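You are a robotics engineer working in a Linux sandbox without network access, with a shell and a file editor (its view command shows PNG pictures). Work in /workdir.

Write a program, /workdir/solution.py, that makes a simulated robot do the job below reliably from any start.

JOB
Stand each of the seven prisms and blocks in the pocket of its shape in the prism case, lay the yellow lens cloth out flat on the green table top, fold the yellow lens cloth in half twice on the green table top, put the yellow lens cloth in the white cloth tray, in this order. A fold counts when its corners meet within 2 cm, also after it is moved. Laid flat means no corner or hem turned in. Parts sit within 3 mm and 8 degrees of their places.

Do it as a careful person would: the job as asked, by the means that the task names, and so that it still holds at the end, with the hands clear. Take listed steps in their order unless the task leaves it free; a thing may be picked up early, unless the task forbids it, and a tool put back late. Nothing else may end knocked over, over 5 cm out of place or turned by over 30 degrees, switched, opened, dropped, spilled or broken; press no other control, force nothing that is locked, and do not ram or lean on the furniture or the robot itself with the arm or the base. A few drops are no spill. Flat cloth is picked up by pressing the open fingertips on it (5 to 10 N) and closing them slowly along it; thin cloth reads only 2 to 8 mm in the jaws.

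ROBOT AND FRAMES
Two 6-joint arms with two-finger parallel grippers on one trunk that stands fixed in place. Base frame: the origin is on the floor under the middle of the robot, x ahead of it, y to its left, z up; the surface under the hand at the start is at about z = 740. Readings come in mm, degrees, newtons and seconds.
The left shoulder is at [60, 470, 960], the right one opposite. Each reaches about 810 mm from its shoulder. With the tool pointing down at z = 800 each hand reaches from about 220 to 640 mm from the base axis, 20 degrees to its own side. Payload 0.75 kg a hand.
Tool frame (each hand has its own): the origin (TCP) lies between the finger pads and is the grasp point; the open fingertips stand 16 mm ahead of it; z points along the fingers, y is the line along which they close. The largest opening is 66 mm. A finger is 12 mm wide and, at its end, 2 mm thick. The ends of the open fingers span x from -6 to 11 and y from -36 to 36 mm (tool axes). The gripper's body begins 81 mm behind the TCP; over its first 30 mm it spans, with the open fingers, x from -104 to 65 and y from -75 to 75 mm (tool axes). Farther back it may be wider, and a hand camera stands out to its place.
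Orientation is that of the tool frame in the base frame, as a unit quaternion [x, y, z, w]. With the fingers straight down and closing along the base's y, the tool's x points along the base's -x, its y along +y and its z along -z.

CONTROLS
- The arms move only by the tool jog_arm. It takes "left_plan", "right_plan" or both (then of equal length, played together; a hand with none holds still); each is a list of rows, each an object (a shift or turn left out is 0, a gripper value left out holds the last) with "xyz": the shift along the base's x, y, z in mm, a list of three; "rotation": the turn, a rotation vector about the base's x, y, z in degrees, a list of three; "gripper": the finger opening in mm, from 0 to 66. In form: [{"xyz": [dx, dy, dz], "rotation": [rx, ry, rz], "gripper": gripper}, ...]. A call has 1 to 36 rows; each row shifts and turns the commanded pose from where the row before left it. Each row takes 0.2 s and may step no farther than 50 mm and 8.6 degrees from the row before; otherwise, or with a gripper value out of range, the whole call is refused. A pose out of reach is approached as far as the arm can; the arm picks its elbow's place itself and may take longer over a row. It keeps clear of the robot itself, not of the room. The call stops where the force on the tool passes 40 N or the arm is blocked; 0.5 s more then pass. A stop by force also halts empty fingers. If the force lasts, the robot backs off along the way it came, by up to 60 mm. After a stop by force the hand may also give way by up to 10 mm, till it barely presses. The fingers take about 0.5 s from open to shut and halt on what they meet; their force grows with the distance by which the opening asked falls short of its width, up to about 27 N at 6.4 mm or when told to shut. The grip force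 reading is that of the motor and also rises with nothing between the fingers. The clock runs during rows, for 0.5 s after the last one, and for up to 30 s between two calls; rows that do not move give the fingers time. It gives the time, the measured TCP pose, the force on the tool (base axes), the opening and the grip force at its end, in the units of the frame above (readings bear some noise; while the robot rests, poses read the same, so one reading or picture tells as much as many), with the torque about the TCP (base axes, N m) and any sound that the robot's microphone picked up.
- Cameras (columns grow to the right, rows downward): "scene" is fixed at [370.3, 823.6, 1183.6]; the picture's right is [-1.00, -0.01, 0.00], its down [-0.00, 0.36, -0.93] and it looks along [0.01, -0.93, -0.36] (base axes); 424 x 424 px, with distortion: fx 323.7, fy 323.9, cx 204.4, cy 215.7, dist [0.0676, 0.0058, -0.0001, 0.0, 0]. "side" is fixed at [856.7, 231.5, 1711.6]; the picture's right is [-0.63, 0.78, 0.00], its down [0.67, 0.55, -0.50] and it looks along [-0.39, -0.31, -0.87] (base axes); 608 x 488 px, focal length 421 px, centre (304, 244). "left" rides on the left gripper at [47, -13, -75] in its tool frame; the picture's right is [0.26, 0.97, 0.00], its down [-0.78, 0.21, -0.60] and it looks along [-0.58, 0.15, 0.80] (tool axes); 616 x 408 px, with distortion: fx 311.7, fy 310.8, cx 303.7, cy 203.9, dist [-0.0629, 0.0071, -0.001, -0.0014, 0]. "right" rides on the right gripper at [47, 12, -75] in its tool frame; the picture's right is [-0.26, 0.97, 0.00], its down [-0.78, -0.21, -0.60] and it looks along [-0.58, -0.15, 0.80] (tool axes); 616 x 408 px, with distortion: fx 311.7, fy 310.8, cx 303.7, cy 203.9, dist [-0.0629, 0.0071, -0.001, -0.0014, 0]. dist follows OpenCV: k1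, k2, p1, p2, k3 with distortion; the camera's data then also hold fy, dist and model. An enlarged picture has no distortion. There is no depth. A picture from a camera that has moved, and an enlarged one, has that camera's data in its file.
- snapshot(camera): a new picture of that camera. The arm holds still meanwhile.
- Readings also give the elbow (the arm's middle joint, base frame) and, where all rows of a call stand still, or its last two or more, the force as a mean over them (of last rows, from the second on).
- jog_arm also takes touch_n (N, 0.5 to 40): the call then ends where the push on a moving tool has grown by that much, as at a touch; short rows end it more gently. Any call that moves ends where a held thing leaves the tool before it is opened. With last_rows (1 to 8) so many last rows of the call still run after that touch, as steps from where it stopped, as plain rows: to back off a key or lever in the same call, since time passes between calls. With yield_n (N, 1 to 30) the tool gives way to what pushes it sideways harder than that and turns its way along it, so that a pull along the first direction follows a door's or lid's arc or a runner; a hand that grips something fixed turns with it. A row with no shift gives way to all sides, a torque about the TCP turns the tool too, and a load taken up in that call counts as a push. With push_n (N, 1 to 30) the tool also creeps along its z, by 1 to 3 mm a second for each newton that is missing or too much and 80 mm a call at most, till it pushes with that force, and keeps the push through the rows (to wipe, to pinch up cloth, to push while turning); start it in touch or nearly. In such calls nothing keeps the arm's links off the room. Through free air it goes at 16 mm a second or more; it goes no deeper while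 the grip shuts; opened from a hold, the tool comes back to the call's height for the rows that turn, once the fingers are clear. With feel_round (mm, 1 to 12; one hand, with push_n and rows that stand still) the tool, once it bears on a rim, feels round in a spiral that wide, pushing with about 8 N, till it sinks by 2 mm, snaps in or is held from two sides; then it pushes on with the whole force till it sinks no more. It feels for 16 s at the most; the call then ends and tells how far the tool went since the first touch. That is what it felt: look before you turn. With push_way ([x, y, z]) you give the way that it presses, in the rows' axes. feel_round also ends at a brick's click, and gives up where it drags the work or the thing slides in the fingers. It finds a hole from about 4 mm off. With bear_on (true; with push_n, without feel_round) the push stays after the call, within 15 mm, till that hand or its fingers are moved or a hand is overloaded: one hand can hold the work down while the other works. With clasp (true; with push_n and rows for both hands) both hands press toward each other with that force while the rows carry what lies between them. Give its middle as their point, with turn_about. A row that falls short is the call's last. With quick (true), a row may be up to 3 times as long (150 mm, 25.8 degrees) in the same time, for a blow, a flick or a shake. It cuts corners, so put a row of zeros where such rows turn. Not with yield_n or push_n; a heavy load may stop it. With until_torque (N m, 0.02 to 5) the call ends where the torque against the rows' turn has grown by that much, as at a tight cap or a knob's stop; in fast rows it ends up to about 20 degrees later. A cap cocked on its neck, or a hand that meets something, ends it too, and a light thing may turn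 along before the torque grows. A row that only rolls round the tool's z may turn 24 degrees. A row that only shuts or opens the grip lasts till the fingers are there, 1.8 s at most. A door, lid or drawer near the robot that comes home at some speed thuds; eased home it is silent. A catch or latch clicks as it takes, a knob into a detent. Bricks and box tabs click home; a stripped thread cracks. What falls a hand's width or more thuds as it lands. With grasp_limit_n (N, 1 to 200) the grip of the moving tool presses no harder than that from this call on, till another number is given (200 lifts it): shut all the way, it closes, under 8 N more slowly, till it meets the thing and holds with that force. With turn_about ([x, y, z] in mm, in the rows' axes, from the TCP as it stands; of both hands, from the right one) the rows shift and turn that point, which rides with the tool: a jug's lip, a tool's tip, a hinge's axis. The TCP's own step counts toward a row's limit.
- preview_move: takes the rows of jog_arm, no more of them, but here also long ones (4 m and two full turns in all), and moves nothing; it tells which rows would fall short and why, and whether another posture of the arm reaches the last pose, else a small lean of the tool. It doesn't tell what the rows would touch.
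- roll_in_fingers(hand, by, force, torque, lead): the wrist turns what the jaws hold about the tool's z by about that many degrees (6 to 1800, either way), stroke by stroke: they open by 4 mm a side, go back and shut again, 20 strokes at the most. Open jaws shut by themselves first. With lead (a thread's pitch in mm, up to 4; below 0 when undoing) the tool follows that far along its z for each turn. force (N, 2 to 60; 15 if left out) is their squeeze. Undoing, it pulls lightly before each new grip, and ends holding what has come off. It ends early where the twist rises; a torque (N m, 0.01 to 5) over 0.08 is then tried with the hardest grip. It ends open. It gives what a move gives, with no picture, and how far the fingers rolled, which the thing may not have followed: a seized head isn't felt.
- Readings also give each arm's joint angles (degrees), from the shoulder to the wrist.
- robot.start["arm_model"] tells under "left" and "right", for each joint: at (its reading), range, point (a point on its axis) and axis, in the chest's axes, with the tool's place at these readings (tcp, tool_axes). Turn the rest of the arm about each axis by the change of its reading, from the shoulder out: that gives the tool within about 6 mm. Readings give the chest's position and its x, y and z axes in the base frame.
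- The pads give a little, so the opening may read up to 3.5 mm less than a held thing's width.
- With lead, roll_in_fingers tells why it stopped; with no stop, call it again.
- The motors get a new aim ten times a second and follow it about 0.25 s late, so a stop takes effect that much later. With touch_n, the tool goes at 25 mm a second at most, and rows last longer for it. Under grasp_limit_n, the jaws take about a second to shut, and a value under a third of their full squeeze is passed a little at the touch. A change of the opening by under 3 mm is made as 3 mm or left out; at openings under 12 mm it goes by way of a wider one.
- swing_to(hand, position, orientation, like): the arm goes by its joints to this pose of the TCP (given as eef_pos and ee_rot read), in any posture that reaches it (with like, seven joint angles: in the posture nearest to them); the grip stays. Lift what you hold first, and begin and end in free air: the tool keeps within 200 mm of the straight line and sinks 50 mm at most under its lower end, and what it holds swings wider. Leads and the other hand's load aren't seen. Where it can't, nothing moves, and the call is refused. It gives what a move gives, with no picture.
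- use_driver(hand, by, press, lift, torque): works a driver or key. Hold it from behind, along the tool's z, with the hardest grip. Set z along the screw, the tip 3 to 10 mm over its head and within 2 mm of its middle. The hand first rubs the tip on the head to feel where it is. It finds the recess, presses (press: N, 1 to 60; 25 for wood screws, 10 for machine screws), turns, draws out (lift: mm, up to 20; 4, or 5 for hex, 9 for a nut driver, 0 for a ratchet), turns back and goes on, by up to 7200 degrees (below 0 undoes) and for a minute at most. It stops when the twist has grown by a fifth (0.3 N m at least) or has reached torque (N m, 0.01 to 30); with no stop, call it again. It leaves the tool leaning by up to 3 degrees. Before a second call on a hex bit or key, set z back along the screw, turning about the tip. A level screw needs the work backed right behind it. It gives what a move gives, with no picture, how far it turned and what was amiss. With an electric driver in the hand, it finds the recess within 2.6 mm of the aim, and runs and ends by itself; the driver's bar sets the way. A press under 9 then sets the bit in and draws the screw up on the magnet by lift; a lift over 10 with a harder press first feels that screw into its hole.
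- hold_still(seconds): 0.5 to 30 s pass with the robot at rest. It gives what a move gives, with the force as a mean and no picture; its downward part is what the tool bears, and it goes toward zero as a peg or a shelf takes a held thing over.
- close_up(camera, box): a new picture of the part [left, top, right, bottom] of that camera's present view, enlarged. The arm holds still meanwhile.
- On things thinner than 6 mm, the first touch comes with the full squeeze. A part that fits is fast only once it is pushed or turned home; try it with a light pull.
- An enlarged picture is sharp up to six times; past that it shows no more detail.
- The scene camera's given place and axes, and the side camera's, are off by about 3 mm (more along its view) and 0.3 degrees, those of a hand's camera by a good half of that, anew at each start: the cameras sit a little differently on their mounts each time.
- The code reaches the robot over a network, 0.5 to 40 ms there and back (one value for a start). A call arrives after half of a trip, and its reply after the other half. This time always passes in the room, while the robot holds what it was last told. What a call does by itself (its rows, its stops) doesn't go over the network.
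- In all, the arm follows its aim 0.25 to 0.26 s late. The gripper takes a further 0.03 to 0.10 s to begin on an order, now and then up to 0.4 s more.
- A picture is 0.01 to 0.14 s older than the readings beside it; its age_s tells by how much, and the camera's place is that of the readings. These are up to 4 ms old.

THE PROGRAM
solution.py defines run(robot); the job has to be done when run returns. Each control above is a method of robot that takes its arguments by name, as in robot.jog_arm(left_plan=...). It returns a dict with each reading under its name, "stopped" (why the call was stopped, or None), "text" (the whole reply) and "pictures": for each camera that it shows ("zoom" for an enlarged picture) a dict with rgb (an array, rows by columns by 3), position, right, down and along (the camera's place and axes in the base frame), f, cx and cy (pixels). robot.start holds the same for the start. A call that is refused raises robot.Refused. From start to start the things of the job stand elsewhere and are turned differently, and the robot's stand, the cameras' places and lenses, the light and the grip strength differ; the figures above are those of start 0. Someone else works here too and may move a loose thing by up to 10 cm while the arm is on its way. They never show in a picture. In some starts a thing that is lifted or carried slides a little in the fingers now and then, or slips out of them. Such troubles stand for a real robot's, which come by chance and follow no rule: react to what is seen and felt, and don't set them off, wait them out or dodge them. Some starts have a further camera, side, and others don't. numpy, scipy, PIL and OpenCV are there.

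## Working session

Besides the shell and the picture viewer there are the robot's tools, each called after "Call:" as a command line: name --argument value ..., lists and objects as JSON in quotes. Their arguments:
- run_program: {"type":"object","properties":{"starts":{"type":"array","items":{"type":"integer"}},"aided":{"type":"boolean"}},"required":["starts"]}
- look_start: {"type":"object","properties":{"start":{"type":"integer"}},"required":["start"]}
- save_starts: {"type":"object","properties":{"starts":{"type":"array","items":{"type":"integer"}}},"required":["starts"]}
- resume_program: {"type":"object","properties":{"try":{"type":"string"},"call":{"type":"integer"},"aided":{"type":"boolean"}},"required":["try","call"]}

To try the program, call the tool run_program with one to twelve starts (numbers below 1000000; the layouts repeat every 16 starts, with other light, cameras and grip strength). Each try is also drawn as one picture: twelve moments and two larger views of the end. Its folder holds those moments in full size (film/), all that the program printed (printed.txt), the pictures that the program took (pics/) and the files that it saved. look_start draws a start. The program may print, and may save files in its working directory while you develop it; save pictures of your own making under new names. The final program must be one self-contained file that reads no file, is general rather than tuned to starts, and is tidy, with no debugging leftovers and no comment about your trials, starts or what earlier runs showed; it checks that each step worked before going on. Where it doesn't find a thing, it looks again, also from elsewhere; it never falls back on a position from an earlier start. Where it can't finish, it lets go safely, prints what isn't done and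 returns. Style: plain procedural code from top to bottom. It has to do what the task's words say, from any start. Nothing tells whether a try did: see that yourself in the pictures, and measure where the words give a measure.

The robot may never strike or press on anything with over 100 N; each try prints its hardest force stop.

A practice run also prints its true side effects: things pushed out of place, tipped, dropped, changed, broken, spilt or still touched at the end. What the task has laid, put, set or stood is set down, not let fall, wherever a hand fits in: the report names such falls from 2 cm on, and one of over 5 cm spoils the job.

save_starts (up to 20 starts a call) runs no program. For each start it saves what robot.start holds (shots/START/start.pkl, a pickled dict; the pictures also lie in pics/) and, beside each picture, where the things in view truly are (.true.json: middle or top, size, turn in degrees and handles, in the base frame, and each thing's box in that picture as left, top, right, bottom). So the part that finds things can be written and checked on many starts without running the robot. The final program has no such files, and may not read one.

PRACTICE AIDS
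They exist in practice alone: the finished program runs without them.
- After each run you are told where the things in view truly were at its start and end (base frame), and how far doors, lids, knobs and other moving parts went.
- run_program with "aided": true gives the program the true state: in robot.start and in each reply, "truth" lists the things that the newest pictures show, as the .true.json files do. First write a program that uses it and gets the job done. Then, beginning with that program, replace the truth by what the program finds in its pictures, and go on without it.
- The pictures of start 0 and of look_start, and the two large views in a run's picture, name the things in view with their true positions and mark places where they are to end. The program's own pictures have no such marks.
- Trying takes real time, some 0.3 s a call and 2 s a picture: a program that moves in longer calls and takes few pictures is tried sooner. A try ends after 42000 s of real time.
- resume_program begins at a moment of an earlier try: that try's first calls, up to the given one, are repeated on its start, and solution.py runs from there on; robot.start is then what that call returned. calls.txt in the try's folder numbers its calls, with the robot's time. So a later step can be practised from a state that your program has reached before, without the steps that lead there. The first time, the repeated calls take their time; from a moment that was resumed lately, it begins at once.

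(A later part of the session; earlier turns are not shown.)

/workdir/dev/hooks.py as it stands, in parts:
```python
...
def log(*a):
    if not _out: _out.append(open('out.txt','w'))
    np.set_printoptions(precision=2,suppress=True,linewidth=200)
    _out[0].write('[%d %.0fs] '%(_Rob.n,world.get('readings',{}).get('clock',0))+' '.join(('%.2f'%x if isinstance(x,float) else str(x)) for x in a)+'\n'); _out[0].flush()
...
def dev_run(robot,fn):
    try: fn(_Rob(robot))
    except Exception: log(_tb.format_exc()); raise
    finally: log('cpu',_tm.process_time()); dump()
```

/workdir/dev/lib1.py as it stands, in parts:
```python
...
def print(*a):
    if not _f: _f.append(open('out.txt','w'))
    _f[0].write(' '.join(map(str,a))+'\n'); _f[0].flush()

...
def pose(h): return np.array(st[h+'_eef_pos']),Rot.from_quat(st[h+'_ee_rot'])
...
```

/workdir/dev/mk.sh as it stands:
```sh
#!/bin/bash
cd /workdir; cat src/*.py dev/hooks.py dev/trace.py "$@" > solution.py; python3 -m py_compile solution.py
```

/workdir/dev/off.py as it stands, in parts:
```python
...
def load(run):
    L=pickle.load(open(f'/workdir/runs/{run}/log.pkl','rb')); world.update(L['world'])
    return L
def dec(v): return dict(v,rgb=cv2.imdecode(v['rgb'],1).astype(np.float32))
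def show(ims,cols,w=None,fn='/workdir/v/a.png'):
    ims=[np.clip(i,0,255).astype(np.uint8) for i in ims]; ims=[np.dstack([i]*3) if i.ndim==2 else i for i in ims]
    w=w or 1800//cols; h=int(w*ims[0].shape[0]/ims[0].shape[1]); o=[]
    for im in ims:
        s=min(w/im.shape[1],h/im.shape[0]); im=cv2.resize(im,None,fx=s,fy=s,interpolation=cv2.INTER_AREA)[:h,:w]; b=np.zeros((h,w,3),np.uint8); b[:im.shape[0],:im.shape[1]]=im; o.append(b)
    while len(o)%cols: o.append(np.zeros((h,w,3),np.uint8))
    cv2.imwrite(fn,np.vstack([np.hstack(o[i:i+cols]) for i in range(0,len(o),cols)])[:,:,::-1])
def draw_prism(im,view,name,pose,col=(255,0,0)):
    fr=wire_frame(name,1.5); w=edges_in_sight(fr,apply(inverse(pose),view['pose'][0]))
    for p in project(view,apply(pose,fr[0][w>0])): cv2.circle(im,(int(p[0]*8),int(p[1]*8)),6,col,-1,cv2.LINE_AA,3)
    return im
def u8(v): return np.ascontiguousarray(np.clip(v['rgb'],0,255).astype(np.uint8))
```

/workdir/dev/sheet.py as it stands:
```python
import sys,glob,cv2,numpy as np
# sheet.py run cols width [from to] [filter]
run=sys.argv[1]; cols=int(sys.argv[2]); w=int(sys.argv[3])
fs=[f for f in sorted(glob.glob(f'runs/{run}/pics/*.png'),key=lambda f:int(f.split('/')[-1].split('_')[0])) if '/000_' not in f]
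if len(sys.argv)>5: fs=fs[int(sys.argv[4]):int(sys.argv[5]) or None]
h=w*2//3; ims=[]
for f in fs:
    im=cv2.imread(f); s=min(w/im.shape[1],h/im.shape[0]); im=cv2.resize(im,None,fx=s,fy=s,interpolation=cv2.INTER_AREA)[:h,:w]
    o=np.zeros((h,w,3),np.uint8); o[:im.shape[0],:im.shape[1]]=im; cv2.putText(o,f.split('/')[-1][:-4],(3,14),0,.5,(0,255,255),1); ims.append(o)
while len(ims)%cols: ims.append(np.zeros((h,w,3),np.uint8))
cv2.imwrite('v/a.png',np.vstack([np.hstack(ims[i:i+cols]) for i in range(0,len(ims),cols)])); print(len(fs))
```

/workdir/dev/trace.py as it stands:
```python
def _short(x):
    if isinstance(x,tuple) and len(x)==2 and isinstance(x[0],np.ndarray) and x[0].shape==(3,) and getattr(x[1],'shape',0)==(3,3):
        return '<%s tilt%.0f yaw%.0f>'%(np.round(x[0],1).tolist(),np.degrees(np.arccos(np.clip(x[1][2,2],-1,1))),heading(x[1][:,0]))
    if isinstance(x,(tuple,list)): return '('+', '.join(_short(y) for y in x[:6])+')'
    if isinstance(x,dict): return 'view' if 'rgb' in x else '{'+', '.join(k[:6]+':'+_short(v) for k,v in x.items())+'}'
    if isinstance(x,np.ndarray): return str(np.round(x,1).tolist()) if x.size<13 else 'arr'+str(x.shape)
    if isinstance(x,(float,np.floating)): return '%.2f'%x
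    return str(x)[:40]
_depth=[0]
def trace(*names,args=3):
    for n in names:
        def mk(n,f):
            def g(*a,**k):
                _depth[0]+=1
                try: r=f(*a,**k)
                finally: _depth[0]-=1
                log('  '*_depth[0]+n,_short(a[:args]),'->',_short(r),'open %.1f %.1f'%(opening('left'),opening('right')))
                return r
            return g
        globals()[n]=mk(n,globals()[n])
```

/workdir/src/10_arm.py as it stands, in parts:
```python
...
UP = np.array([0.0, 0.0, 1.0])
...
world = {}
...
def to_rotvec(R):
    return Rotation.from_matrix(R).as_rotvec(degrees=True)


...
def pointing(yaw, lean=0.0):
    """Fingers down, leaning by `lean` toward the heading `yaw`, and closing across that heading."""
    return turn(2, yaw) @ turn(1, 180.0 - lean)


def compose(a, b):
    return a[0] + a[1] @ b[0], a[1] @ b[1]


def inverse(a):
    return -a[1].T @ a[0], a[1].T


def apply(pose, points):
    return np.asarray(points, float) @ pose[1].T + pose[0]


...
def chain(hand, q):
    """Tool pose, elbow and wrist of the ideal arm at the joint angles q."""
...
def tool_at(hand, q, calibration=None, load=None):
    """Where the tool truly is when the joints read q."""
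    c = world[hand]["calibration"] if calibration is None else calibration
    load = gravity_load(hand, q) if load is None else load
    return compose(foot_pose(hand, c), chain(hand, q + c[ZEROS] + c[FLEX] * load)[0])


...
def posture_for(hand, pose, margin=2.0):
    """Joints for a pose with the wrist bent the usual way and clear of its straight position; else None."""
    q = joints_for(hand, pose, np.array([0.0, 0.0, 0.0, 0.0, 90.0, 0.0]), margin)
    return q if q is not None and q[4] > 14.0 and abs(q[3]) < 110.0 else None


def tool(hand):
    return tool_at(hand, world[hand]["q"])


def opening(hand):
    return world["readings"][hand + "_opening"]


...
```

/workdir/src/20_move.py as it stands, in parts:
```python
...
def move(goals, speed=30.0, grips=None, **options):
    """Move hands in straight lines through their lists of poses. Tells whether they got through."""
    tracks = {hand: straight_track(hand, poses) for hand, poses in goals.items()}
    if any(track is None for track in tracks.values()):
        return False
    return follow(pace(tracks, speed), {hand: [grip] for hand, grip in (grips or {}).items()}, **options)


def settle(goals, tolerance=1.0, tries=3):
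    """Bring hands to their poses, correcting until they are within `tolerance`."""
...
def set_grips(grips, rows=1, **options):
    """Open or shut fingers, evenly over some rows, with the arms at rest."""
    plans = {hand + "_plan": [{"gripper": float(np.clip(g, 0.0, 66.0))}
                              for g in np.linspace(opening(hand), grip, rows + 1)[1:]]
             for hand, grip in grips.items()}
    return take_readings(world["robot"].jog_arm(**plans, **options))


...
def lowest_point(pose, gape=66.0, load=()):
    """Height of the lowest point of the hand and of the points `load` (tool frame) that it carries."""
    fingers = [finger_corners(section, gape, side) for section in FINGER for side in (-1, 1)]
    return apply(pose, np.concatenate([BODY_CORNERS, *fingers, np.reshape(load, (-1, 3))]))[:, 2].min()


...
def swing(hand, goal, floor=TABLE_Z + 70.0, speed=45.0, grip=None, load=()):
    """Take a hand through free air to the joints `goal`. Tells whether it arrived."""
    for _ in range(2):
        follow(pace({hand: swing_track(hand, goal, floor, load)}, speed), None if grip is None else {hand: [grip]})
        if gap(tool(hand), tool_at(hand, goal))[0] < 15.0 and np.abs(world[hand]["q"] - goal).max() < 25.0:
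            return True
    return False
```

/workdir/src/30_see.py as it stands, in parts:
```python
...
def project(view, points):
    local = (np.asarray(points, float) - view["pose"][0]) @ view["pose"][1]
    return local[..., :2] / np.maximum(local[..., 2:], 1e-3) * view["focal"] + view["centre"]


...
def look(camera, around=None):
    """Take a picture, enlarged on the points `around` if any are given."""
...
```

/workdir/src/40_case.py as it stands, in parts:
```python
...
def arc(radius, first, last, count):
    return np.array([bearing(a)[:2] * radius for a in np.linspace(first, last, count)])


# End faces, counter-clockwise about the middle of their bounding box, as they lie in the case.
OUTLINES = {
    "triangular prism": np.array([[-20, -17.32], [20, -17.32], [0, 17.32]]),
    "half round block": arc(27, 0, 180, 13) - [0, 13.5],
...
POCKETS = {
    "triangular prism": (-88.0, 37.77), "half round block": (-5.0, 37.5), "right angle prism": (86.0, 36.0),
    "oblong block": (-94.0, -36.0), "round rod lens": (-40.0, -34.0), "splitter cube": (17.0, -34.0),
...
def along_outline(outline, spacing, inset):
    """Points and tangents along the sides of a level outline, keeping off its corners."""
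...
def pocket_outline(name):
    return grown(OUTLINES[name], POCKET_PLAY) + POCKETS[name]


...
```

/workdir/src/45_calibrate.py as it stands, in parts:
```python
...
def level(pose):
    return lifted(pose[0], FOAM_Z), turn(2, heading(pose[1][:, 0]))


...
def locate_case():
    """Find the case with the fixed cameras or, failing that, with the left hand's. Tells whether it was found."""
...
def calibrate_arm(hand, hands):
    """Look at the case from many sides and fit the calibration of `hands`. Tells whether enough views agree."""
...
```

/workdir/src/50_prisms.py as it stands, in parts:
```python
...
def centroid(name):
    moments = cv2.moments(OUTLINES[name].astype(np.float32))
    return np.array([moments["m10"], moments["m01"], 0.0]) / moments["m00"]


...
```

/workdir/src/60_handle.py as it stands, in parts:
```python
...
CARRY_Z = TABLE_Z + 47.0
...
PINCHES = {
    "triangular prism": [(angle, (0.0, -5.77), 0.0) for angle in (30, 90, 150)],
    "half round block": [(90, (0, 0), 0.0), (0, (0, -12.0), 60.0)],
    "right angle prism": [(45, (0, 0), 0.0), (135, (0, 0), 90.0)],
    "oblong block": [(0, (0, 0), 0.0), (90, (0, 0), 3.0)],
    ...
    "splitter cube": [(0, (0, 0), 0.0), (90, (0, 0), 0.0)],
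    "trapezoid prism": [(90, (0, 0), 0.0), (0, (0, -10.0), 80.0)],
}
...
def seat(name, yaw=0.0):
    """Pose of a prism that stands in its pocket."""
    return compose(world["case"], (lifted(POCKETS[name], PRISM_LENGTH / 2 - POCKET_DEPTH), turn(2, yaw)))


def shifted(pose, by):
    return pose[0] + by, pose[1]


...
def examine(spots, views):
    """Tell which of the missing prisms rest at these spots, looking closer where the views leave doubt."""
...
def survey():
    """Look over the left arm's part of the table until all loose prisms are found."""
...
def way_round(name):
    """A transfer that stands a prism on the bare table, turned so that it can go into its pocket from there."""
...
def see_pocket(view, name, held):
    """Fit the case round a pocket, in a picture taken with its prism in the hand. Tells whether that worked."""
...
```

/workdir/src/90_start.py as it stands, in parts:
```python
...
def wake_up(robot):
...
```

```bash
cd /workdir && cat > dev/t11.py <<'E'
exec(open('/workdir/dev/off.py').read())
L=load(sys.argv[1]); name=sys.argv[2]
vs=[v for v in L['views'] if v.get('fit') and v['fit'][0]==name and v['opening']<60]
M=L['moves']; qs=np.array([m[3] for m in M])
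idx=[int(np.abs(qs-v['q']).max(1).argmin()) for v in vs]
ims=[]
for k,(v,i) in enumerate(list(zip(vs,idx))[:int(sys.argv[3])]):
    d=dec(v); _,pose,case=v['fit']; world['case']=level(case); world['left']['q']=v['q']
    held=compose(inverse(tool('left')),pose); world['seated']={}
    see_pocket(d,name,held)
    if k in(1,2):
        im=cv2.resize(u8(d),None,fx=3,fy=3,interpolation=cv2.INTER_CUBIC); z=dict(d,focal=d['focal']*3,centre=d['centre']*3+1)
        draw_prism(im,z,name,pose)
        for p in project(z,apply(world['case'],along_outline(pocket_outline(name),1.5,0)[0])): cv2.circle(im,(int(p[0]*8),int(p[1]*8)),8,(255,255,0),-1,cv2.LINE_AA,3)
        c=project(z,pose[0]).astype(int); ims.append(im[max(0,c[1]-300):c[1]+300,max(0,c[0]-400):c[0]+400])
    for j in range(i+1,idx[k+1]+1 if k+1<len(idx) else i+1):
        if j-i>20: break
        want=compose(tool_at('left',M[j][2][-1]),held); got=compose(tool_at('left',M[j][3]),held); g=seat(name)
        hw=want[0][2]-g[0][2]-10
        if hw<0:
            prev=compose(tool_at('left',M[j][1][0]),held)
            print(k,'want h %.1f'%hw,'before',(prev[0]-g[0]-[0,0,10]),'got',(got[0]-g[0]-[0,0,10]),to_rotvec(got[1]@want[1].T),len(M[j][2]))
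show(ims,2,800)
E
python3 dev/t11.py 013_start15 'triangular prism' 24; python3 dev/t11.py 013_start3 'oblong block' 14 >/tmp/o3; cat /tmp/o3; python3 dev/t11.py 013_start15 'triangular prism' 4 >/dev/null
```

```text
1 want h -4.0 before [0.16 0.71 1.22] got [ 1.6  -1.62 -0.86] [-0.25 -0.27 -0.06] 5
2 want h -4.0 before [-0.17 -0.02  2.53] got [-0.14  0.43 -0.98] [-0.03  0.13 -0.11] 6
3 want h -4.0 before [-0.38 -0.    1.51] got [ 2.49 -1.15 -0.96] [-0.2  -0.54 -0.01] 5
4 want h -4.0 before [-0.05  0.06  2.91] got [-0.09  0.82 -1.43] [ 0.06 -0.16  0.05] 6
5 want h -4.0 before [ 0.01 -0.33  1.25] got [ 2.4  -1.34 -1.07] [-0.3  -0.11  0.03] 5
6 want h -12.0 before [ 11.45 360.64  29.58] got [  8.89 361.85 -11.83] [-0.03  0.06 -0.  ] 7
6 want h -18.8 before [  8.89 361.85 -11.83] got [  8.42 361.68 -18.32] [ 0.11  0.04 -0.13] 6
6 want h -14.4 before [  0.47 364.46   1.4 ] got [  3.43 363.24 -13.8 ] [ 0.1  -0.56  0.15] 5
6 want h -18.4 before [  3.43 363.24 -13.8 ] got [  0.78 362.62 -19.5 ] [-0.32 -0.31 -0.22] 2
6 want h -18.4 before [  0.78 362.62 -19.5 ] got [  1.2  363.77 -18.23] [-0.02 -0.17  0.14] 1
8 want h -4.0 before [0.19 0.3  3.99] got [-1.66  1.42 -1.18] [0.28 0.13 0.06] 6
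9 want h -4.0 before [0.45 0.   2.05] got [-0.08  0.83 -1.29] [ 0.25 -0.12  0.08] 6
10 want h -4.0 before [ 0.31 -0.12  2.1 ] got [ 1.1  -0.61 -1.59] [-0.25 -0.23 -0.07] 6
10 want h -10.0 before [ 1.1  -0.61 -1.59] got [ 1.19 -0.94 -1.82] [-0.4  -0.31 -0.05] 5
10 want h -14.0 before [ 1.19 -0.94 -1.82] got [ 2.55 -2.84 -2.51] [-0.76 -0.72  0.02] 9
12 want h -4.0 before [ 0.37 -0.21  1.73] got [-0.2  -0.55 -1.02] [ 0.04 -0.16 -0.09] 5
13 want h -4.0 before [-0.34 -0.06 -0.56] got [ 0.63 -0.12 -1.39] [ 0.1  -0.12  0.33] 4
14 want h -12.0 before [  7.7  224.09  32.62] got [  5.28 227.42 -13.88] [0.14 0.33 0.28] 7
14 want h -20.9 before [  5.28 227.42 -13.88] got [  6.28 227.29 -18.62] [-0.12 -0.36  0.05] 6
14 want h -13.4 before [ -1.26 236.28   0.3 ] got [  0.26 235.3  -14.18] [-0.01 -0.13  0.4 ] 5
14 want h -17.4 before [  0.26 235.3  -14.18] got [  1.35 233.31 -16.38] [-0.17 -0.51  0.32] 1
14 want h -17.4 before [  1.35 233.31 -16.38] got [  0.29 232.91 -18.38] [-0.03 -0.29 -0.05] 1
16 want h -4.0 before [-0.12 -0.38 -0.63] got [ 0.7  -0.72 -0.95] [-0.12 -0.17 -0.03] 4
17 want h -4.0 before [-0.1  -0.04  1.62] got [-0.03  0.03 -0.9 ] [-0.12 -0.12  0.33] 5
18 want h -4.0 before [-0.07 -0.15  0.81] got [ 0.3  -0.82 -1.19] [-0.03 -0.16 -0.08] 5
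19 want h -4.0 before [-1.75  1.82 -0.26] got [ 1.18 -1.89 -0.97] [-0.13 -0.43 -0.2 ] 5
20 want h -4.0 before [ 0.34 -0.07  2.69] got [ 0.31  0.91 -1.3 ] [ 0.07 -0.22  0.15] 6
21 want h -12.0 before [ 11.65 354.44  31.03] got [  9.13 357.89 -14.09] [0.27 0.17 0.21] 7
21 want h -21.1 before [  9.13 357.89 -14.09] got [  9.99 357.9  -18.54] [-0.14 -0.33  0.11] 6
21 want h -13.7 before [  0.82 362.87   0.46] got [ -0.59 360.74 -14.72] [-0.03  0.61 -0.23] 5
21 want h -17.7 before [ -0.59 360.74 -14.72] got [  0.83 360.98 -18.88] [0.   0.27 0.12] 1
21 want h -17.7 before [  0.83 360.98 -18.88] got [  3.9  361.67 -17.5 ] [-0.11 -0.6   0.07] 1
23 want h -4.0 before [-0.38  0.41  1.81] got [ 2.17 -2.12 -0.56] [-0.15 -0.03 -0.04] 5
0 want h -11.9 before [-300.29 -173.88   29.22] got [-299.18 -174.76  -11.03] [ 0.19 -0.01 -0.17] 7
0 want h -18.0 before [-299.18 -174.76  -11.03] got [-298.78 -174.56  -18.12] [ 0.03 -0.   -0.03] 6
0 want h -10.4 before [-297.82 -170.34    4.5 ] got [-299.23 -175.07  -10.22] [-0.2  -0.11 -0.09] 5
0 want h -14.0 before [-299.23 -175.07  -10.22] got [-300.81 -177.16  -13.83] [-0.17  0.01  0.02] 1
2 want h -4.0 before [0.32 0.13 1.  ] got [-1.11  0.8  -5.26] [ 0.15  0.19 -0.03] 5
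2 want h -10.0 before [-1.11  0.8  -5.26] got [-0.46 -1.14 -9.32] [-0.19  0.23 -0.  ] 4
2 want h -14.0 before [-0.46 -1.14 -9.32] got [  1.89  -1.32 -10.08] [-0.18 -0.64 -0.23] 5
4 want h -4.0 before [-0.   -0.2   0.19] got [ 0.54 -0.15 -6.17] [-0.02  0.32  0.08] 5
4 want h -10.0 before [ 0.54 -0.15 -6.17] got [ 1.58  0.07 -9.85] [ 0.17 -0.39  0.03] 4
4 want h -14.0 before [ 1.58  0.07 -9.85] got [ 2.54 -0.26 -9.88] [ 0.05 -0.73  0.01] 5
7 want h -12.0 before [-183.46  178.     30.29] got [-184.76  178.66  -12.22] [-0.36 -0.03  0.25] 7
7 want h -19.2 before [-184.76  178.66  -12.22] got [-184.65  179.91  -17.79] [ 0.44 -0.1  -0.14] 6
7 want h -0.6 before [-187.1   176.64   24.56] got [-186.09  177.07   -2.21] [ 0.27 -0.06 -0.05] 4
8 want h -12.0 before [-255.67  254.11   30.9 ] got [-257.75  254.98  -11.3 ] [-0.17 -0.08 -0.14] 7
8 want h -18.3 before [-257.75  254.98  -11.3 ] got [-259.02  254.14  -18.62] [-0.18  0.41  0.  ] 6
8 want h -11.7 before [-263.62  258.49    3.57] got [-259.16  251.71  -14.  ] [-0.46  0.16 -0.27] 5
8 want h -15.3 before [-259.16  251.71  -14.  ] got [-257.44  251.28  -15.29] [-0.16 -0.15  0.12] 1
10 want h -4.0 before [-0.06  0.23  2.34] got [ 2.78 -0.51  0.37] [-0.37 -0.55 -0.12] 6
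11 want h -4.0 before [0.44 0.15 2.86] got [-1.08 -0.58 -4.62] [ 0.3   0.23 -0.14] 6
11 want h -10.0 before [-1.08 -0.58 -4.62] got [-0.26 -0.72 -9.5 ] [ 0.27  0.   -0.13] 4
11 want h -14.0 before [-0.26 -0.72 -9.5 ] got [ 1.98 -1.16 -9.6 ] [-0.28 -0.65 -0.13] 5
13 want h -4.0 before [-0.06  0.12  1.17] got [-0.69 -0.94 -5.1 ] [-0.06  0.23 -0.05] 5
13 want h -10.0 before [-0.69 -0.94 -5.1 ] got [ 0.14 -0.86 -9.19] [-0.04 -0.04  0.21] 4
13 want h -14.0 before [ 0.14 -0.86 -9.19] got [ 2.56 -0.68 -9.7 ] [-0.11 -0.74  0.19] 5
```

View /workdir/v/a.png

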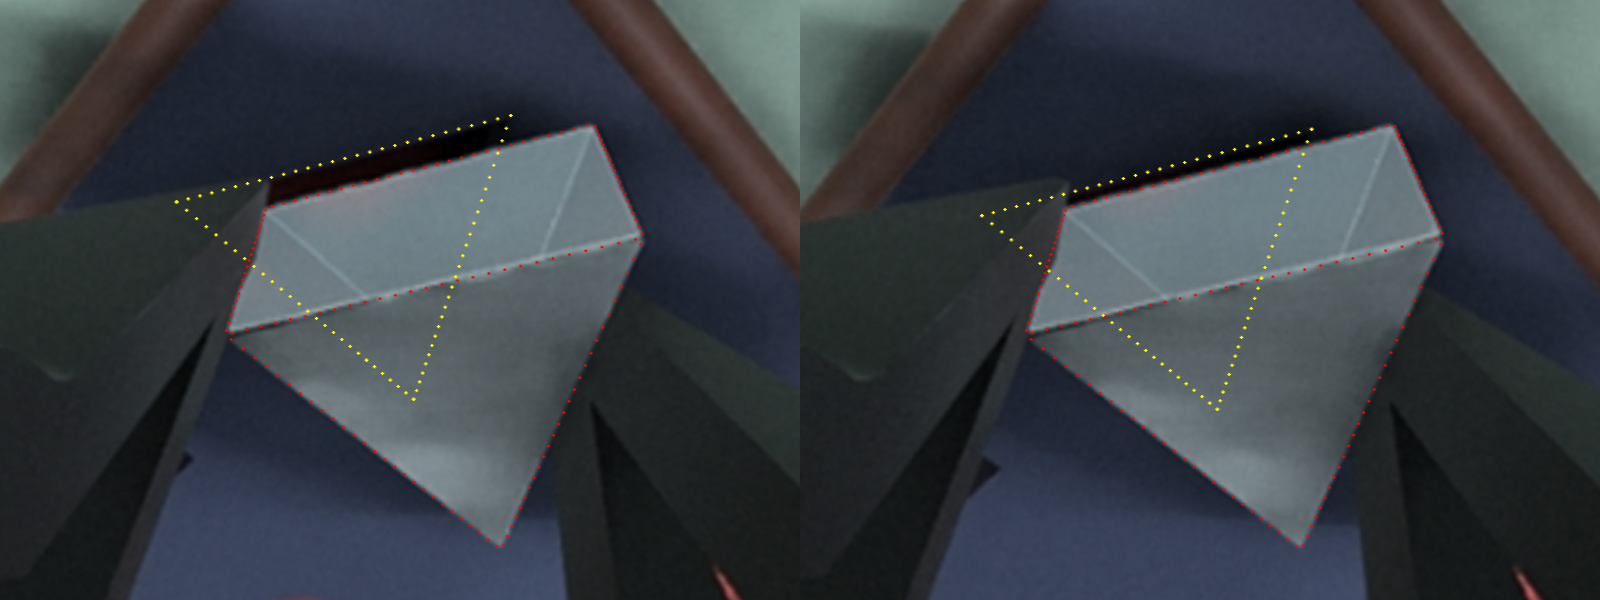

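```bash
cd /workdir && awk -F'[][ ]' '$2>=257 && $2<=283' runs/013_start3/out.txt | grep -v -e ' mis ' | cut -c1-150; awk -F'[][ ]' '$2>=232 && $2<=244' runs/013_start3/out.txt | cut -c1-250;  echo; awk -F'[][ ]' '($2>=266 && $2<=286) || ($2>=66 && $2<=82)' runs/013_start0/out.txt | grep -v -e ' mis ' | cut -c1-150;  grep -e 'insert' -e 'pick' -e survey -e check_ -e set_down runs/013_start0/out.txt | cut -c1-130 | sed -n '33,50p'
```

```text
[257 326s]   pick (oblong block) -> <[3.4, -0.0, 17.6] tilt156 yaw0> open 45.0 65.9
[258 330s]     carry (oblong block) -> True open 45.0 65.9
[259 330s]       tp oblong [-0.05  0.2  -0.36] [ 0.   -0.59  0.37] 0.89
[259 330s]     see_held () -> <[3.6, 0.2, 17.9] tilt156 yaw-0> open 45.0 65.9
[259 330s]     see_pocket (view) -> True open 45.0 65.9
[261 332s]       tp oblong [-0.04 -0.01  0.03] [ 0.03 -0.01 -0.05] 0.93
[261 332s]     see_held () -> <[3.6, 0.1, 17.8] tilt156 yaw-0> open 45.0 65.9
[261 332s]     see_pocket (view) -> True open 45.0 65.9
[271 342s]       tp oblong [-0.15  0.04  0.11] [0.24 0.08 0.34] 0.98
[271 342s]     see_held () -> <[3.7, 0.1, 17.7] tilt156 yaw-1> open 45.0 65.9
[271 342s]     see_pocket (view) -> False open 45.0 65.9
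[273 343s]       tp oblong [ 0.06 -0.    0.  ] [-0.1  -0.09 -0.15] 0.89
[273 343s]     see_held () -> <[3.6, 0.2, 17.7] tilt156 yaw-1> open 45.0 65.9
[273 343s]     see_pocket (view) -> True open 45.0 65.9
[279 349s]       tp oblong [-0.1  -0.02  0.09] [-0.25  0.09 -0.04] 0.99
[279 349s]     see_held () -> <[3.7, 0.1, 17.6] tilt156 yaw-1> open 45.0 65.9
[279 349s]     see_pocket (view) -> False open 45.0 65.9
[281 351s]       tp oblong [-0.04  0.02  0.01] [0.25 0.04 0.11] 0.99
[281 351s]     see_held () -> <[3.7, 0.1, 17.5] tilt156 yaw-1> open 45.0 65.9
[281 351s]     see_pocket (view) -> False open 45.0 65.9
[282 352s]   insert (oblong block) -> <[3.7, 0.1, 17.5] tilt156 yaw-1> open 45.0 65.9
[283 355s]       carry (oblong block) -> True open 45.0 65.9
[233 294s]       tp oblong [-0.13  0.75 -0.01] [-0.09  0.24  0.01] 0.98
[243 304s]   pick (oblong block) -> <[0.3, 0.0, 15.3] tilt180 yaw90> open 21.1 65.9
[244 308s]     carry (oblong block) -> True open 21.1 65.9

[66 97s]   insert (triangular prism) -> None open 42.9 65.9
[66 97s]   next_transfer () -> (trapezoid prism, (89.70, <[-0.0, -12.3, 17.0] tilt168 yaw-90>, 52.00, <[519.7, 65.5, 762.0] tilt0 yaw-122>), True) ope
[68 100s]       tp trapez [ 0.83  0.32 -0.06] [ 0.2  -2.23 -0.1 ] 0.96
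[75 109s]   pick (trapezoid prism) -> <[-8.4, 0.0, 18.7] tilt168 yaw-90> open 42.2 65.9
[76 111s]     carry (trapezoid prism) -> True open 42.2 65.9
[77 111s]       tp trapez [ 0.52 -0.65  0.23] [0.35 1.45 3.76] 0.20
[77 111s]       tp trapez [13.53  6.27  4.56] [-21.69   4.   -27.08] 0.33
[77 111s]     see_held () -> None open 42.2 65.9
[79 111s]     locate_case () -> True open 42.2 65.9
[80 112s]     carry (trapezoid prism) -> True open 42.2 65.9
[81 112s]       tp trapez [ 0.52 -0.99  0.18] [-0.8   0.27  2.74] 0.19
[81 112s]       tp trapez [ 3.3  -3.73  3.71] [ 15.08 -10.25  28.2 ] 0.35
[81 112s]     see_held () -> None open 42.2 65.9
[81 112s]   insert (trapezoid prism) -> <[-8.4, 0.0, 18.7] tilt168 yaw-90> open 42.2 65.9
[82 115s]       carry (trapezoid prism) -> True open 42.2 65.9
[266 356s]   pick (half round block) -> <[-7.6, -0.0, 22.9] tilt156 yaw-90> open 52.5 65.9
[267 361s]     carry (half round block) -> True open 52.5 65.9
[268 361s]       tp half r [ 0.25 -0.96 -1.35] [ 3.02  4.08 -2.8 ] 0.90
[268 361s]     see_held () -> <[-7.7, -0.7, 24.4] tilt151 yaw-87> open 52.5 65.9
[268 361s]     see_pocket (view) -> True open 52.5 65.9
[270 362s]       tp half r [ 0.44 -0.18 -0.27] [ 0.68 -0.37  1.12] 0.91
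[270 362s]     see_held () -> <[-8.0, -0.6, 24.8] tilt151 yaw-88> open 52.5 65.9
[270 362s]     see_pocket (view) -> True open 52.5 65.9
[282 374s]       tp half r [-0.26  0.11  0.06] [-0.77  0.71 -1.79] 0.96
[282 374s]     see_held () -> <[-7.8, -0.7, 24.7] tilt151 yaw-87> open 52.5 65.9
[282 374s]     see_pocket (view) -> False open 52.5 65.9
[284 375s]       tp half r [-0.29  0.11  0.17] [ 0.42 -0.29  0.84] 0.97
[284 375s]     see_held () -> <[-7.6, -0.7, 24.4] tilt151 yaw-87> open 52.5 65.9
[284 375s]     see_pocket (view) -> False open 52.5 65.9
[285 377s]   insert (half round block) -> <[-7.6, -0.7, 24.4] tilt151 yaw-87> open 52.5 65.9
[285 377s]       carry (half round block) -> False open 52.5 65.9
[285 377s]     set_down (half round block) -> False open 52.5 65.9
[285 377s]       carry (half round block) -> False open 52.5 65.9
[285 377s]     set_down (half round block) -> False open 52.5 65.9
[285 377s]       carry (half round block) -> False open 52.5 65.9
[285 377s]     set_down (half round block) -> False open 52.5 65.9
[285 377s]       carry (half round block) -> False open 52.5 65.9
[285 377s]     set_down (half round block) -> False open 52.5 65.9
[285 377s]       carry (half round block) -> False open 52.5 65.9
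[285 377s]     set_down (half round block) -> False open 52.5 65.9
[285 377s]   put_aside (half round block) -> None open 52.5 65.9
[378 524s]   pick (half round block) -> <[-0.5, -0.1, 14.6] tilt180 yaw-0> open 25.9 65.9
[384 534s]   set_down (half round block) -> True open 41.8 65.9
[393 546s]   pick (half round block) -> <[-7.8, -0.0, 21.8] tilt156 yaw-90> open 52.5 65.9
[410 564s]   insert (half round block) -> <[-7.9, -0.2, 22.4] tilt154 yaw-89> open 52.5 65.9
[410 564s]     set_down (half round block) -> False open 52.5 65.9
[410 564s]     set_down (half round block) -> False open 52.5 65.9
[410 564s]     set_down (half round block) -> False open 52.5 65.9
[410 564s]     set_down (half round block) -> False open 52.5 65.9
[410 564s]     set_down (half round block) -> False open 52.5 65.9
[472 673s] survey {round :<[398.5, 57.3, 753.1] tilt89 yaw-15>, half r:<[625.9, 104.7, 766.0] tilt60 yaw-117>}
[480 691s]   pick (round rod lens) -> <[-1.5, -0.0, 11.3] tilt138 yaw-177> open 24.4 65.9
[486 702s]   set_down (round rod lens) -> True open 40.7 65.9
[496 715s]   pick (round rod lens) -> <[0.6, 0.1, 17.1] tilt168 yaw-150> open 24.4 65.9
[507 728s]   insert (round rod lens) -> None open 34.8 65.9
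[564 831s] survey {}
[596 887s] survey {half r:<[626.3, 104.4, 766.1] tilt60 yaw-117>}
[652 992s] survey {half r:<[626.4, 104.2, 766.0] tilt60 yaw-117>}
[694 1071s] survey {half r:<[626.5, 104.3, 765.9] tilt60 yaw-117>}
```

```bash
cd /workdir && python3 - <<'E'
s=open('src/40_case.py').read()
s=s.replace('np.array([[-20, -17.32], [20, -17.32], [0, 17.32]])','arc(23.09, 210, 450, 3)').replace('(-88.0, 37.77)','(-88.0, 32.0)')
s=s.replace("# End faces, counter-clockwise about the middle of their bounding box, as they lie in the case.","# End faces, counter-clockwise, as they lie in the case.")
open('src/40_case.py','w').write(s)
s=open('src/60_handle.py').read()
s=s.replace('[(angle, (0.0, -5.77), 0.0) for angle in (30, 90, 150)]','[(angle, (0, 0), 0.0) for angle in (30, 90, 150)]')
s=s.replace('[(45, (0, 0), 0.0), (135, (0, 0), 90.0)]','[(45, (0, 0), 0.0), (0, (0, -16.0), 30.0), (90, (-16.0, 0), 30.0), (135, (0, 0), 90.0)]')
s=s.replace('[(90, (0, 0), 0.0), (0, (0, -10.0), 80.0)]','[(90, (0, 0), 0.0), (33, (-7.0, 0), 40.0), (147, (7.0, 0), 40.0), (0, (0, -10.0), 120.0)]')
open('src/60_handle.py','w').write(s)
E
cat > dev/e10.py <<'E'
def main(robot):
    wake_up(robot)
    locate_case(); calibrate_arm('left',['left']); survey()
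    name='triangular prism'; log(_short(world['loose'][name]))
    cost,hold,width,goal=way_round(name)
    for limit in (200,8,3):
        pose=world['loose'][name]; grasp=compose(pose,hold)
        swing('left',posture_for('left',shifted(grasp,-45*grasp[1][:,2])),floor=CARRY_Z+15,grip=66.)
        move({'left':[shifted(grasp,-4*grasp[1][:,2])]},8,{'left':54.}); settle({'left':grasp},.9,5)
        def st(t): log(limit,t,'open',opening('left'),'gf',world['readings']['left_gripper_force'],'off',tool('left')[0]-grasp[0],'low',lowest_point(tool('left'),opening('left')))
        st('at'); look('left')
        for g in (36,33,30,27,0):
            set_grips({'left':g},2,grasp_limit_n=limit); st(g)
        look('left')
        for k in range(3):
            move({'left':[shifted(tool('left'),8*UP)]},5); st('lift')
        look('left')
        set_grips({'left':60},3,grasp_limit_n=200); move({'left':[shifted(tool('left'),30*UP)]},15)
        del world['loose'][name]; examine([apply(pose,centroid(name))],[]); log(_short(world['loose']))
        cost,hold,width,goal=way_round(name)
def run(robot): dev_run(robot,main)
E
dev/mk.sh dev/e10.py
```

```text
(no output)
```

Call:
run_program --starts '[14]'

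```text
start 14: the program ran to its end; ended at 145 s after 115 calls; force stops 0; side effects: none; picture: runs/015_start14/film.png
truly, at the start (base frame, mm): prism case middle [533.0, 256.0, 749.0], turned -65.0 degrees; triangular prism middle [250.0, 103.0, 749.0], turned 161.0 degrees; half round block middle [281.0, 357.0, 761.0], turned -74.0 degrees; right angle prism middle [346.0, 351.0, 761.0], turned -27.0 degrees; oblong block middle [253.0, 245.0, 761.0], turned -10.0 degrees; round rod lens middle [319.0, 104.0, 755.0], turned -153.0 degrees; splitter cube middle [361.0, 260.0, 758.0], turned -177.0 degrees; trapezoid prism middle [332.0, 203.0, 761.0], turned 172.0 degrees; yellow lens cloth middle [538.0, -396.0, 760.0], its own corners [[531.0, -311.0, 741.0], [566.0, -400.0, 744.0], [564.0, -526.0, 741.0], [509.0, -399.0, 760.0]], 19% lying open; green table top top [585.0, 200.0, 740.0], turned -90.0 degrees; white cloth tray inside top [339.0, -387.0, 743.0], turned -101.0 degrees; black pad middle [285.0, 250.0, 743.0], turned -90.0 degrees; white cloth tray middle [339.0, -387.0, 752.0], turned -101.0 degrees
truly, at the end (base frame, mm): prism case middle [533.0, 256.0, 749.0], turned -65.0 degrees; triangular prism middle [250.0, 103.0, 749.0], turned 161.0 degrees; half round block middle [281.0, 357.0, 761.0], turned -74.0 degrees; right angle prism middle [346.0, 351.0, 761.0], turned -27.0 degrees; oblong block middle [253.0, 245.0, 761.0], turned -10.0 degrees; round rod lens middle [319.0, 104.0, 755.0], turned -153.0 degrees; splitter cube middle [361.0, 260.0, 758.0], turned -177.0 degrees; trapezoid prism middle [332.0, 203.0, 761.0], turned 172.0 degrees; yellow lens cloth middle [538.0, -396.0, 760.0], its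 own corners [[531.0, -311.0, 741.0], [566.0, -400.0, 744.0], [564.0, -526.0, 741.0], [509.0, -399.0, 760.0]], 19% lying open; green table top top [585.0, 200.0, 740.0], turned -90.0 degrees; white cloth tray inside top [339.0, -387.0, 743.0], turned -101.0 degrees; black pad middle [285.0, 250.0, 743.0], turned -90.0 degrees; white cloth tray middle [339.0, -387.0, 752.0], turned -101.0 degrees
```

```bash
cd /workdir && cut -c1-140 runs/015_start14/out.txt; python3 dev/sheet.py 015_start14 4 450 -18 0
```

```text
[40 60s] <[260.6, 104.7, 751.2] tilt90 yaw161>
[48 69s] 200 at open 54.10 gf 0.20 off [ -5.63 -35.26  56.31] low 798.79
[50 70s] 200 36 open 36.00 gf 0.00 off [ -6.53 -35.72  56.09] low 798.72
[51 71s] 200 33 open 33.00 gf 0.00 off [ -6.53 -35.95  55.94] low 798.61
[52 72s] 200 30 open 30.00 gf 0.00 off [ -6.63 -35.69  56.21] low 798.95
[53 73s] 200 27 open 27.10 gf 0.10 off [ -6.67 -35.99  56.1 ] low 798.88
[54 74s] 200 0 open 0.00 gf 25.40 off [ -6.67 -36.03  56.17] low 799.35
[56 76s] 200 lift open 0.00 gf 25.00 off [ -5.98 -38.54  67.14] low 810.27
[57 77s] 200 lift open 0.00 gf 25.20 off [ -5.56 -40.87  78.69] low 821.77
[58 78s] 200 lift open 0.00 gf 25.60 off [ -4.61 -44.85  92.18] low 835.20
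[65 85s] {oblong:<[257.0, 248.0, 760.0] tilt0 yaw170>, half r:<[284.0, 361.0, 761.1] tilt0 yaw-73>, trapez:<[336.6, 206.7, 760.3] tilt1 yaw1
[73 94s] 8 at open 53.80 gf 0.00 off [ -6.29 -33.76  55.01] low 795.85
[75 96s] 8 36 open 37.00 gf 0.00 off [ -6.65 -33.3   54.88] low 796.02
[76 97s] 8 33 open 33.70 gf 0.00 off [ -6.57 -33.42  54.96] low 796.13
[77 98s] 8 30 open 29.70 gf 0.00 off [ -6.73 -33.42  54.64] low 795.93
[78 98s] 8 27 open 26.70 gf 0.10 off [ -6.43 -33.56  54.79] low 796.07
[79 100s] 8 0 open 0.00 gf 0.10 off [ -6.95 -33.27  54.61] low 796.30
[81 102s] 8 lift open 0.00 gf 0.00 off [ -6.11 -37.24  66.97] low 808.60
[82 103s] 8 lift open 0.00 gf 0.00 off [ -5.39 -40.35  78.24] low 819.81
[83 104s] 8 lift open 0.00 gf 0.00 off [ -3.63 -44.25  89.61] low 831.13
[90 111s] {oblong:<[257.0, 248.0, 760.0] tilt0 yaw170>, half r:<[284.0, 361.0, 761.1] tilt0 yaw-73>, trapez:<[336.6, 206.7, 760.3] tilt1 yaw
[98 124s] 3 at open 53.80 gf 0.10 off [ -8.56 -40.69  56.84] low 799.22
[100 126s] 3 36 open 34.60 gf 0.10 off [ -8.78 -40.57  56.64] low 799.35
[101 127s] 3 33 open 30.70 gf 0.00 off [ -8.78 -40.57  56.64] low 799.41
[102 128s] 3 30 open 30.40 gf 0.00 off [ -8.78 -40.56  56.57] low 799.35
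[103 129s] 3 27 open 26.40 gf 0.10 off [ -8.78 -40.56  56.57] low 799.41
[104 131s] 3 0 open 0.00 gf 0.10 off [ -8.78 -40.56  56.57] low 799.80
[106 132s] 3 lift open 0.00 gf 0.10 off [ -9.21 -40.36  65.57] low 808.81
[107 134s] 3 lift open 0.00 gf 0.10 off [ -9.34 -42.6   75.89] low 819.08
[108 135s] 3 lift open 0.00 gf 0.00 off [ -9.51 -43.95  86.17] low 829.31
[115 145s] {oblong:<[257.0, 248.0, 760.0] tilt0 yaw170>, half r:<[284.0, 361.0, 761.1] tilt0 yaw-73>, trapez:<[336.6, 206.7, 760.3] tilt1 ya
[115 145s] cpu 8.38
18
```

View /workdir/v/a.png

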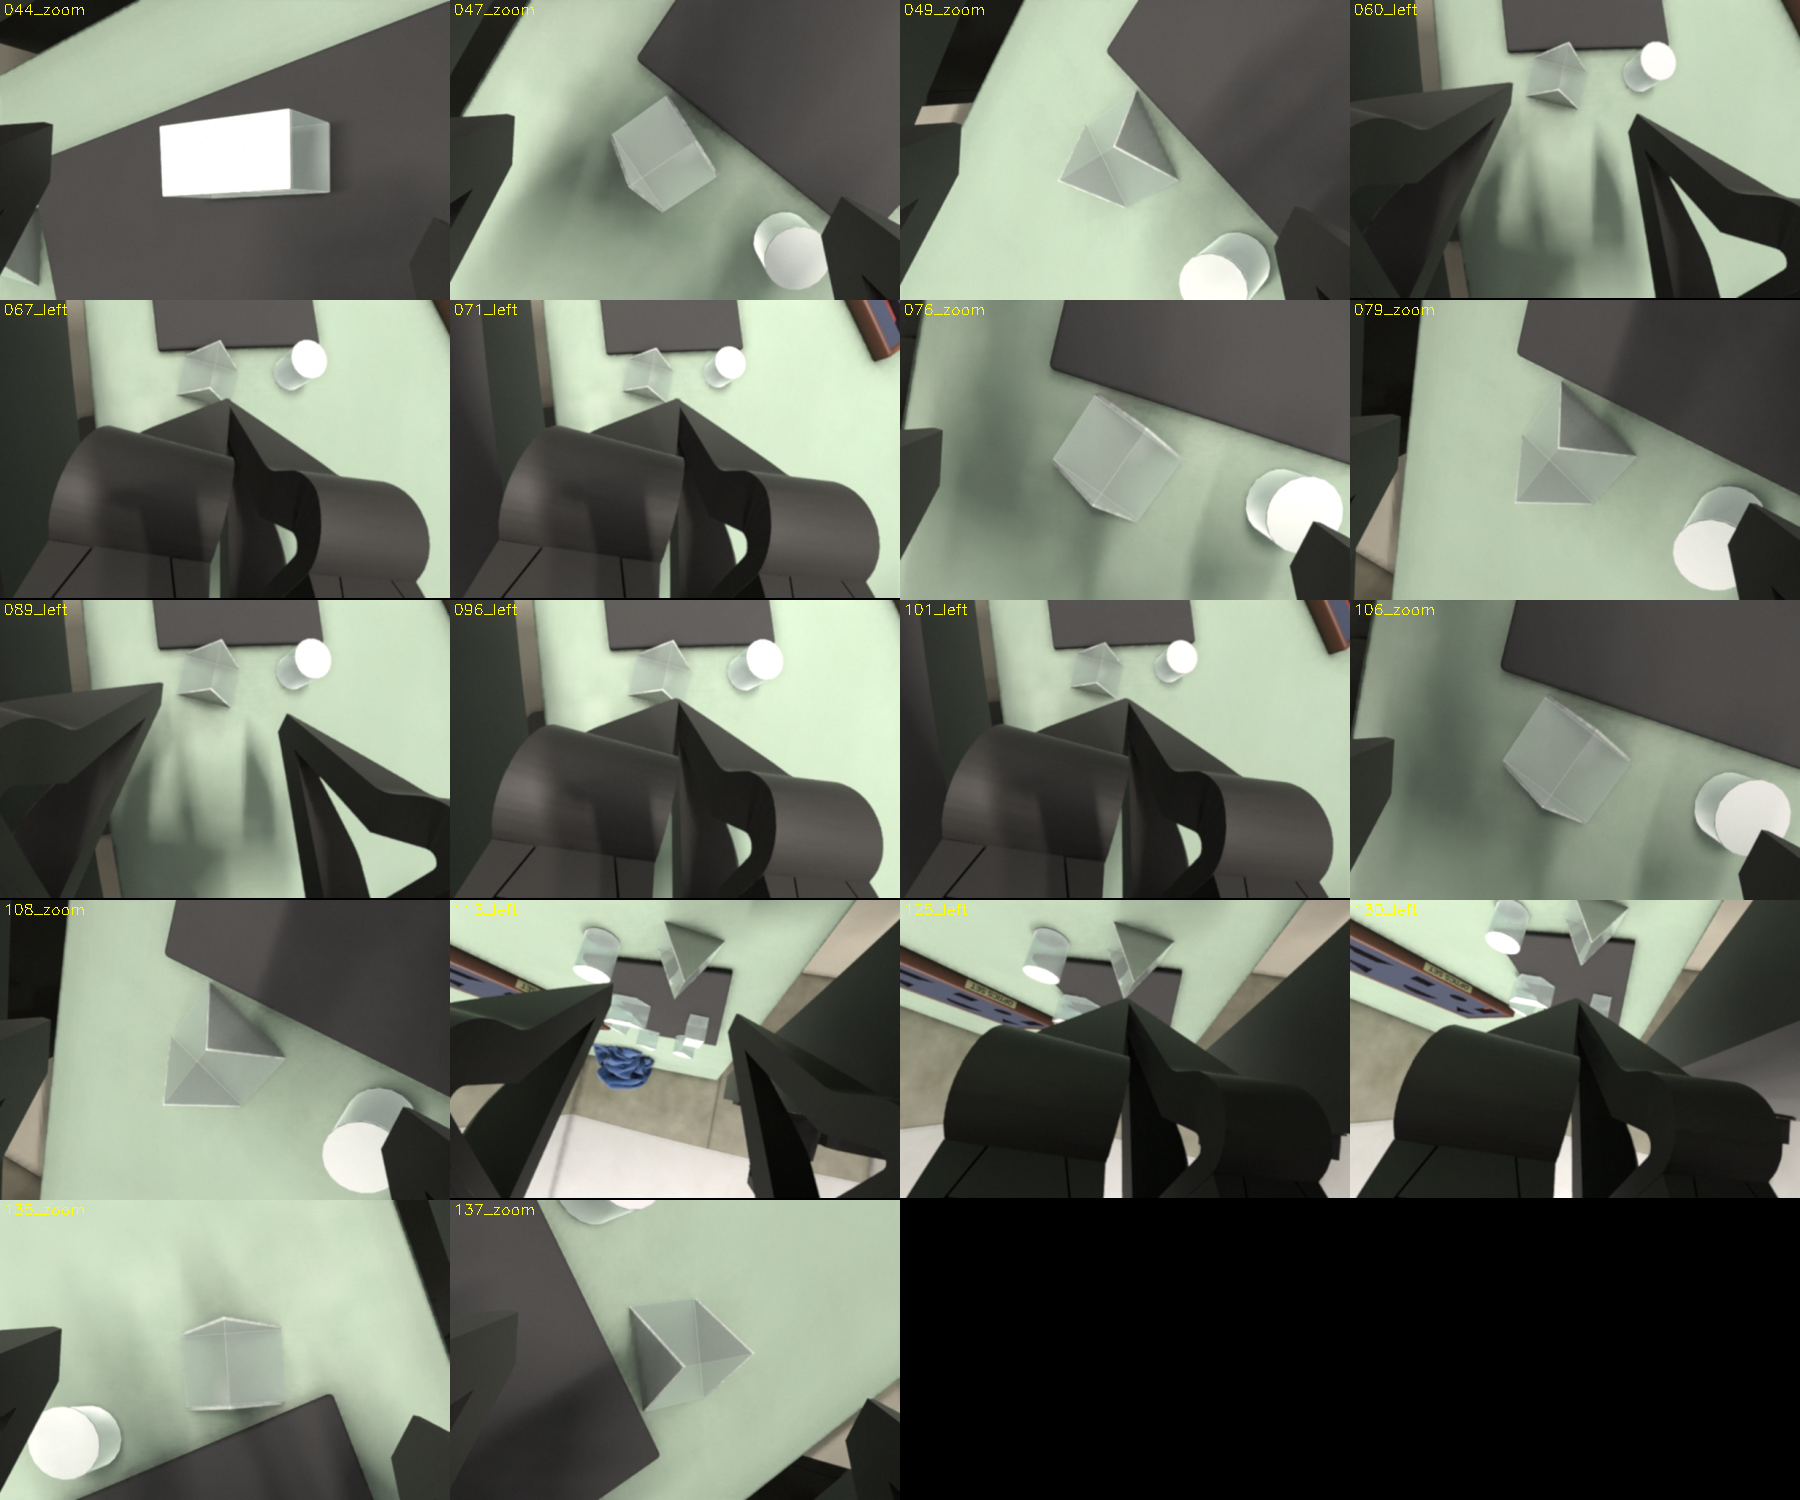

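```bash
cd /workdir && cat > dev/e11.py <<'E'
def main(robot):
    wake_up(robot); first=True
    for y in (100,300,-200):
      hand='left' if y>0 else 'right'
      for yaw in (0,90,-90):
        for z in (740,770,800,850,900,950):
            start=(np.array([380.,y,z]),pointing(yaw))
            now=chain(hand,world[hand]['q'])[0]
            rows=[{'xyz':(start[0]-now[0]).tolist(),'rotation':to_rotvec(start[1]@now[1].T).tolist()}]+[{'xyz':[-10,0,0]}]*30
            r=robot.preview_move(**{hand+'_plan':rows})
            if first: log(list(r)); first=False
            log(y,yaw,z,r['text'][:420].replace('\n',' | '))
def run(robot): dev_run(robot,main)
E
dev/mk.sh dev/e11.py
```

```text
(no output)
```

Call:
run_program --starts '[14]'

```text
start 14: the program ran to its end; ended at 0 s after 54 calls; force stops 0; side effects: none; picture: runs/016_start14/film.png
truly, at the start (base frame, mm): prism case middle [533.0, 256.0, 749.0], turned -65.0 degrees; triangular prism middle [250.0, 103.0, 749.0], turned 161.0 degrees; half round block middle [281.0, 357.0, 761.0], turned -74.0 degrees; right angle prism middle [346.0, 351.0, 761.0], turned -27.0 degrees; oblong block middle [253.0, 245.0, 761.0], turned -10.0 degrees; round rod lens middle [319.0, 104.0, 755.0], turned -153.0 degrees; splitter cube middle [361.0, 260.0, 758.0], turned -177.0 degrees; trapezoid prism middle [332.0, 203.0, 761.0], turned 172.0 degrees; yellow lens cloth middle [538.0, -396.0, 760.0], its own corners [[531.0, -311.0, 741.0], [566.0, -400.0, 744.0], [564.0, -526.0, 741.0], [509.0, -399.0, 760.0]], 19% lying open; green table top top [585.0, 200.0, 740.0], turned -90.0 degrees; white cloth tray inside top [339.0, -387.0, 743.0], turned -101.0 degrees; black pad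 middle [285.0, 250.0, 743.0], turned -90.0 degrees; white cloth tray middle [339.0, -387.0, 752.0], turned -101.0 degrees
truly, at the end (base frame, mm): prism case middle [533.0, 256.0, 749.0], turned -65.0 degrees; triangular prism middle [250.0, 103.0, 749.0], turned 161.0 degrees; half round block middle [281.0, 357.0, 761.0], turned -74.0 degrees; right angle prism middle [346.0, 351.0, 761.0], turned -27.0 degrees; oblong block middle [253.0, 245.0, 761.0], turned -10.0 degrees; round rod lens middle [319.0, 104.0, 755.0], turned -153.0 degrees; splitter cube middle [361.0, 260.0, 758.0], turned -177.0 degrees; trapezoid prism middle [332.0, 203.0, 761.0], turned 172.0 degrees; yellow lens cloth middle [538.0, -396.0, 760.0], its own corners [[531.0, -311.0, 741.0], [566.0, -400.0, 744.0], [564.0, -526.0, 741.0], [509.0, -399.0, 760.0]], 19% lying open; green table top top [585.0, 200.0, 740.0], turned -90.0 degrees; white cloth tray inside top [339.0, -387.0, 743.0], turned -101.0 degrees; black pad middle [285.0, 250.0, 743.0], turned -90.0 degrees; white cloth tray middle [339.0, -387.0, 752.0], turned -101.0 degrees
```

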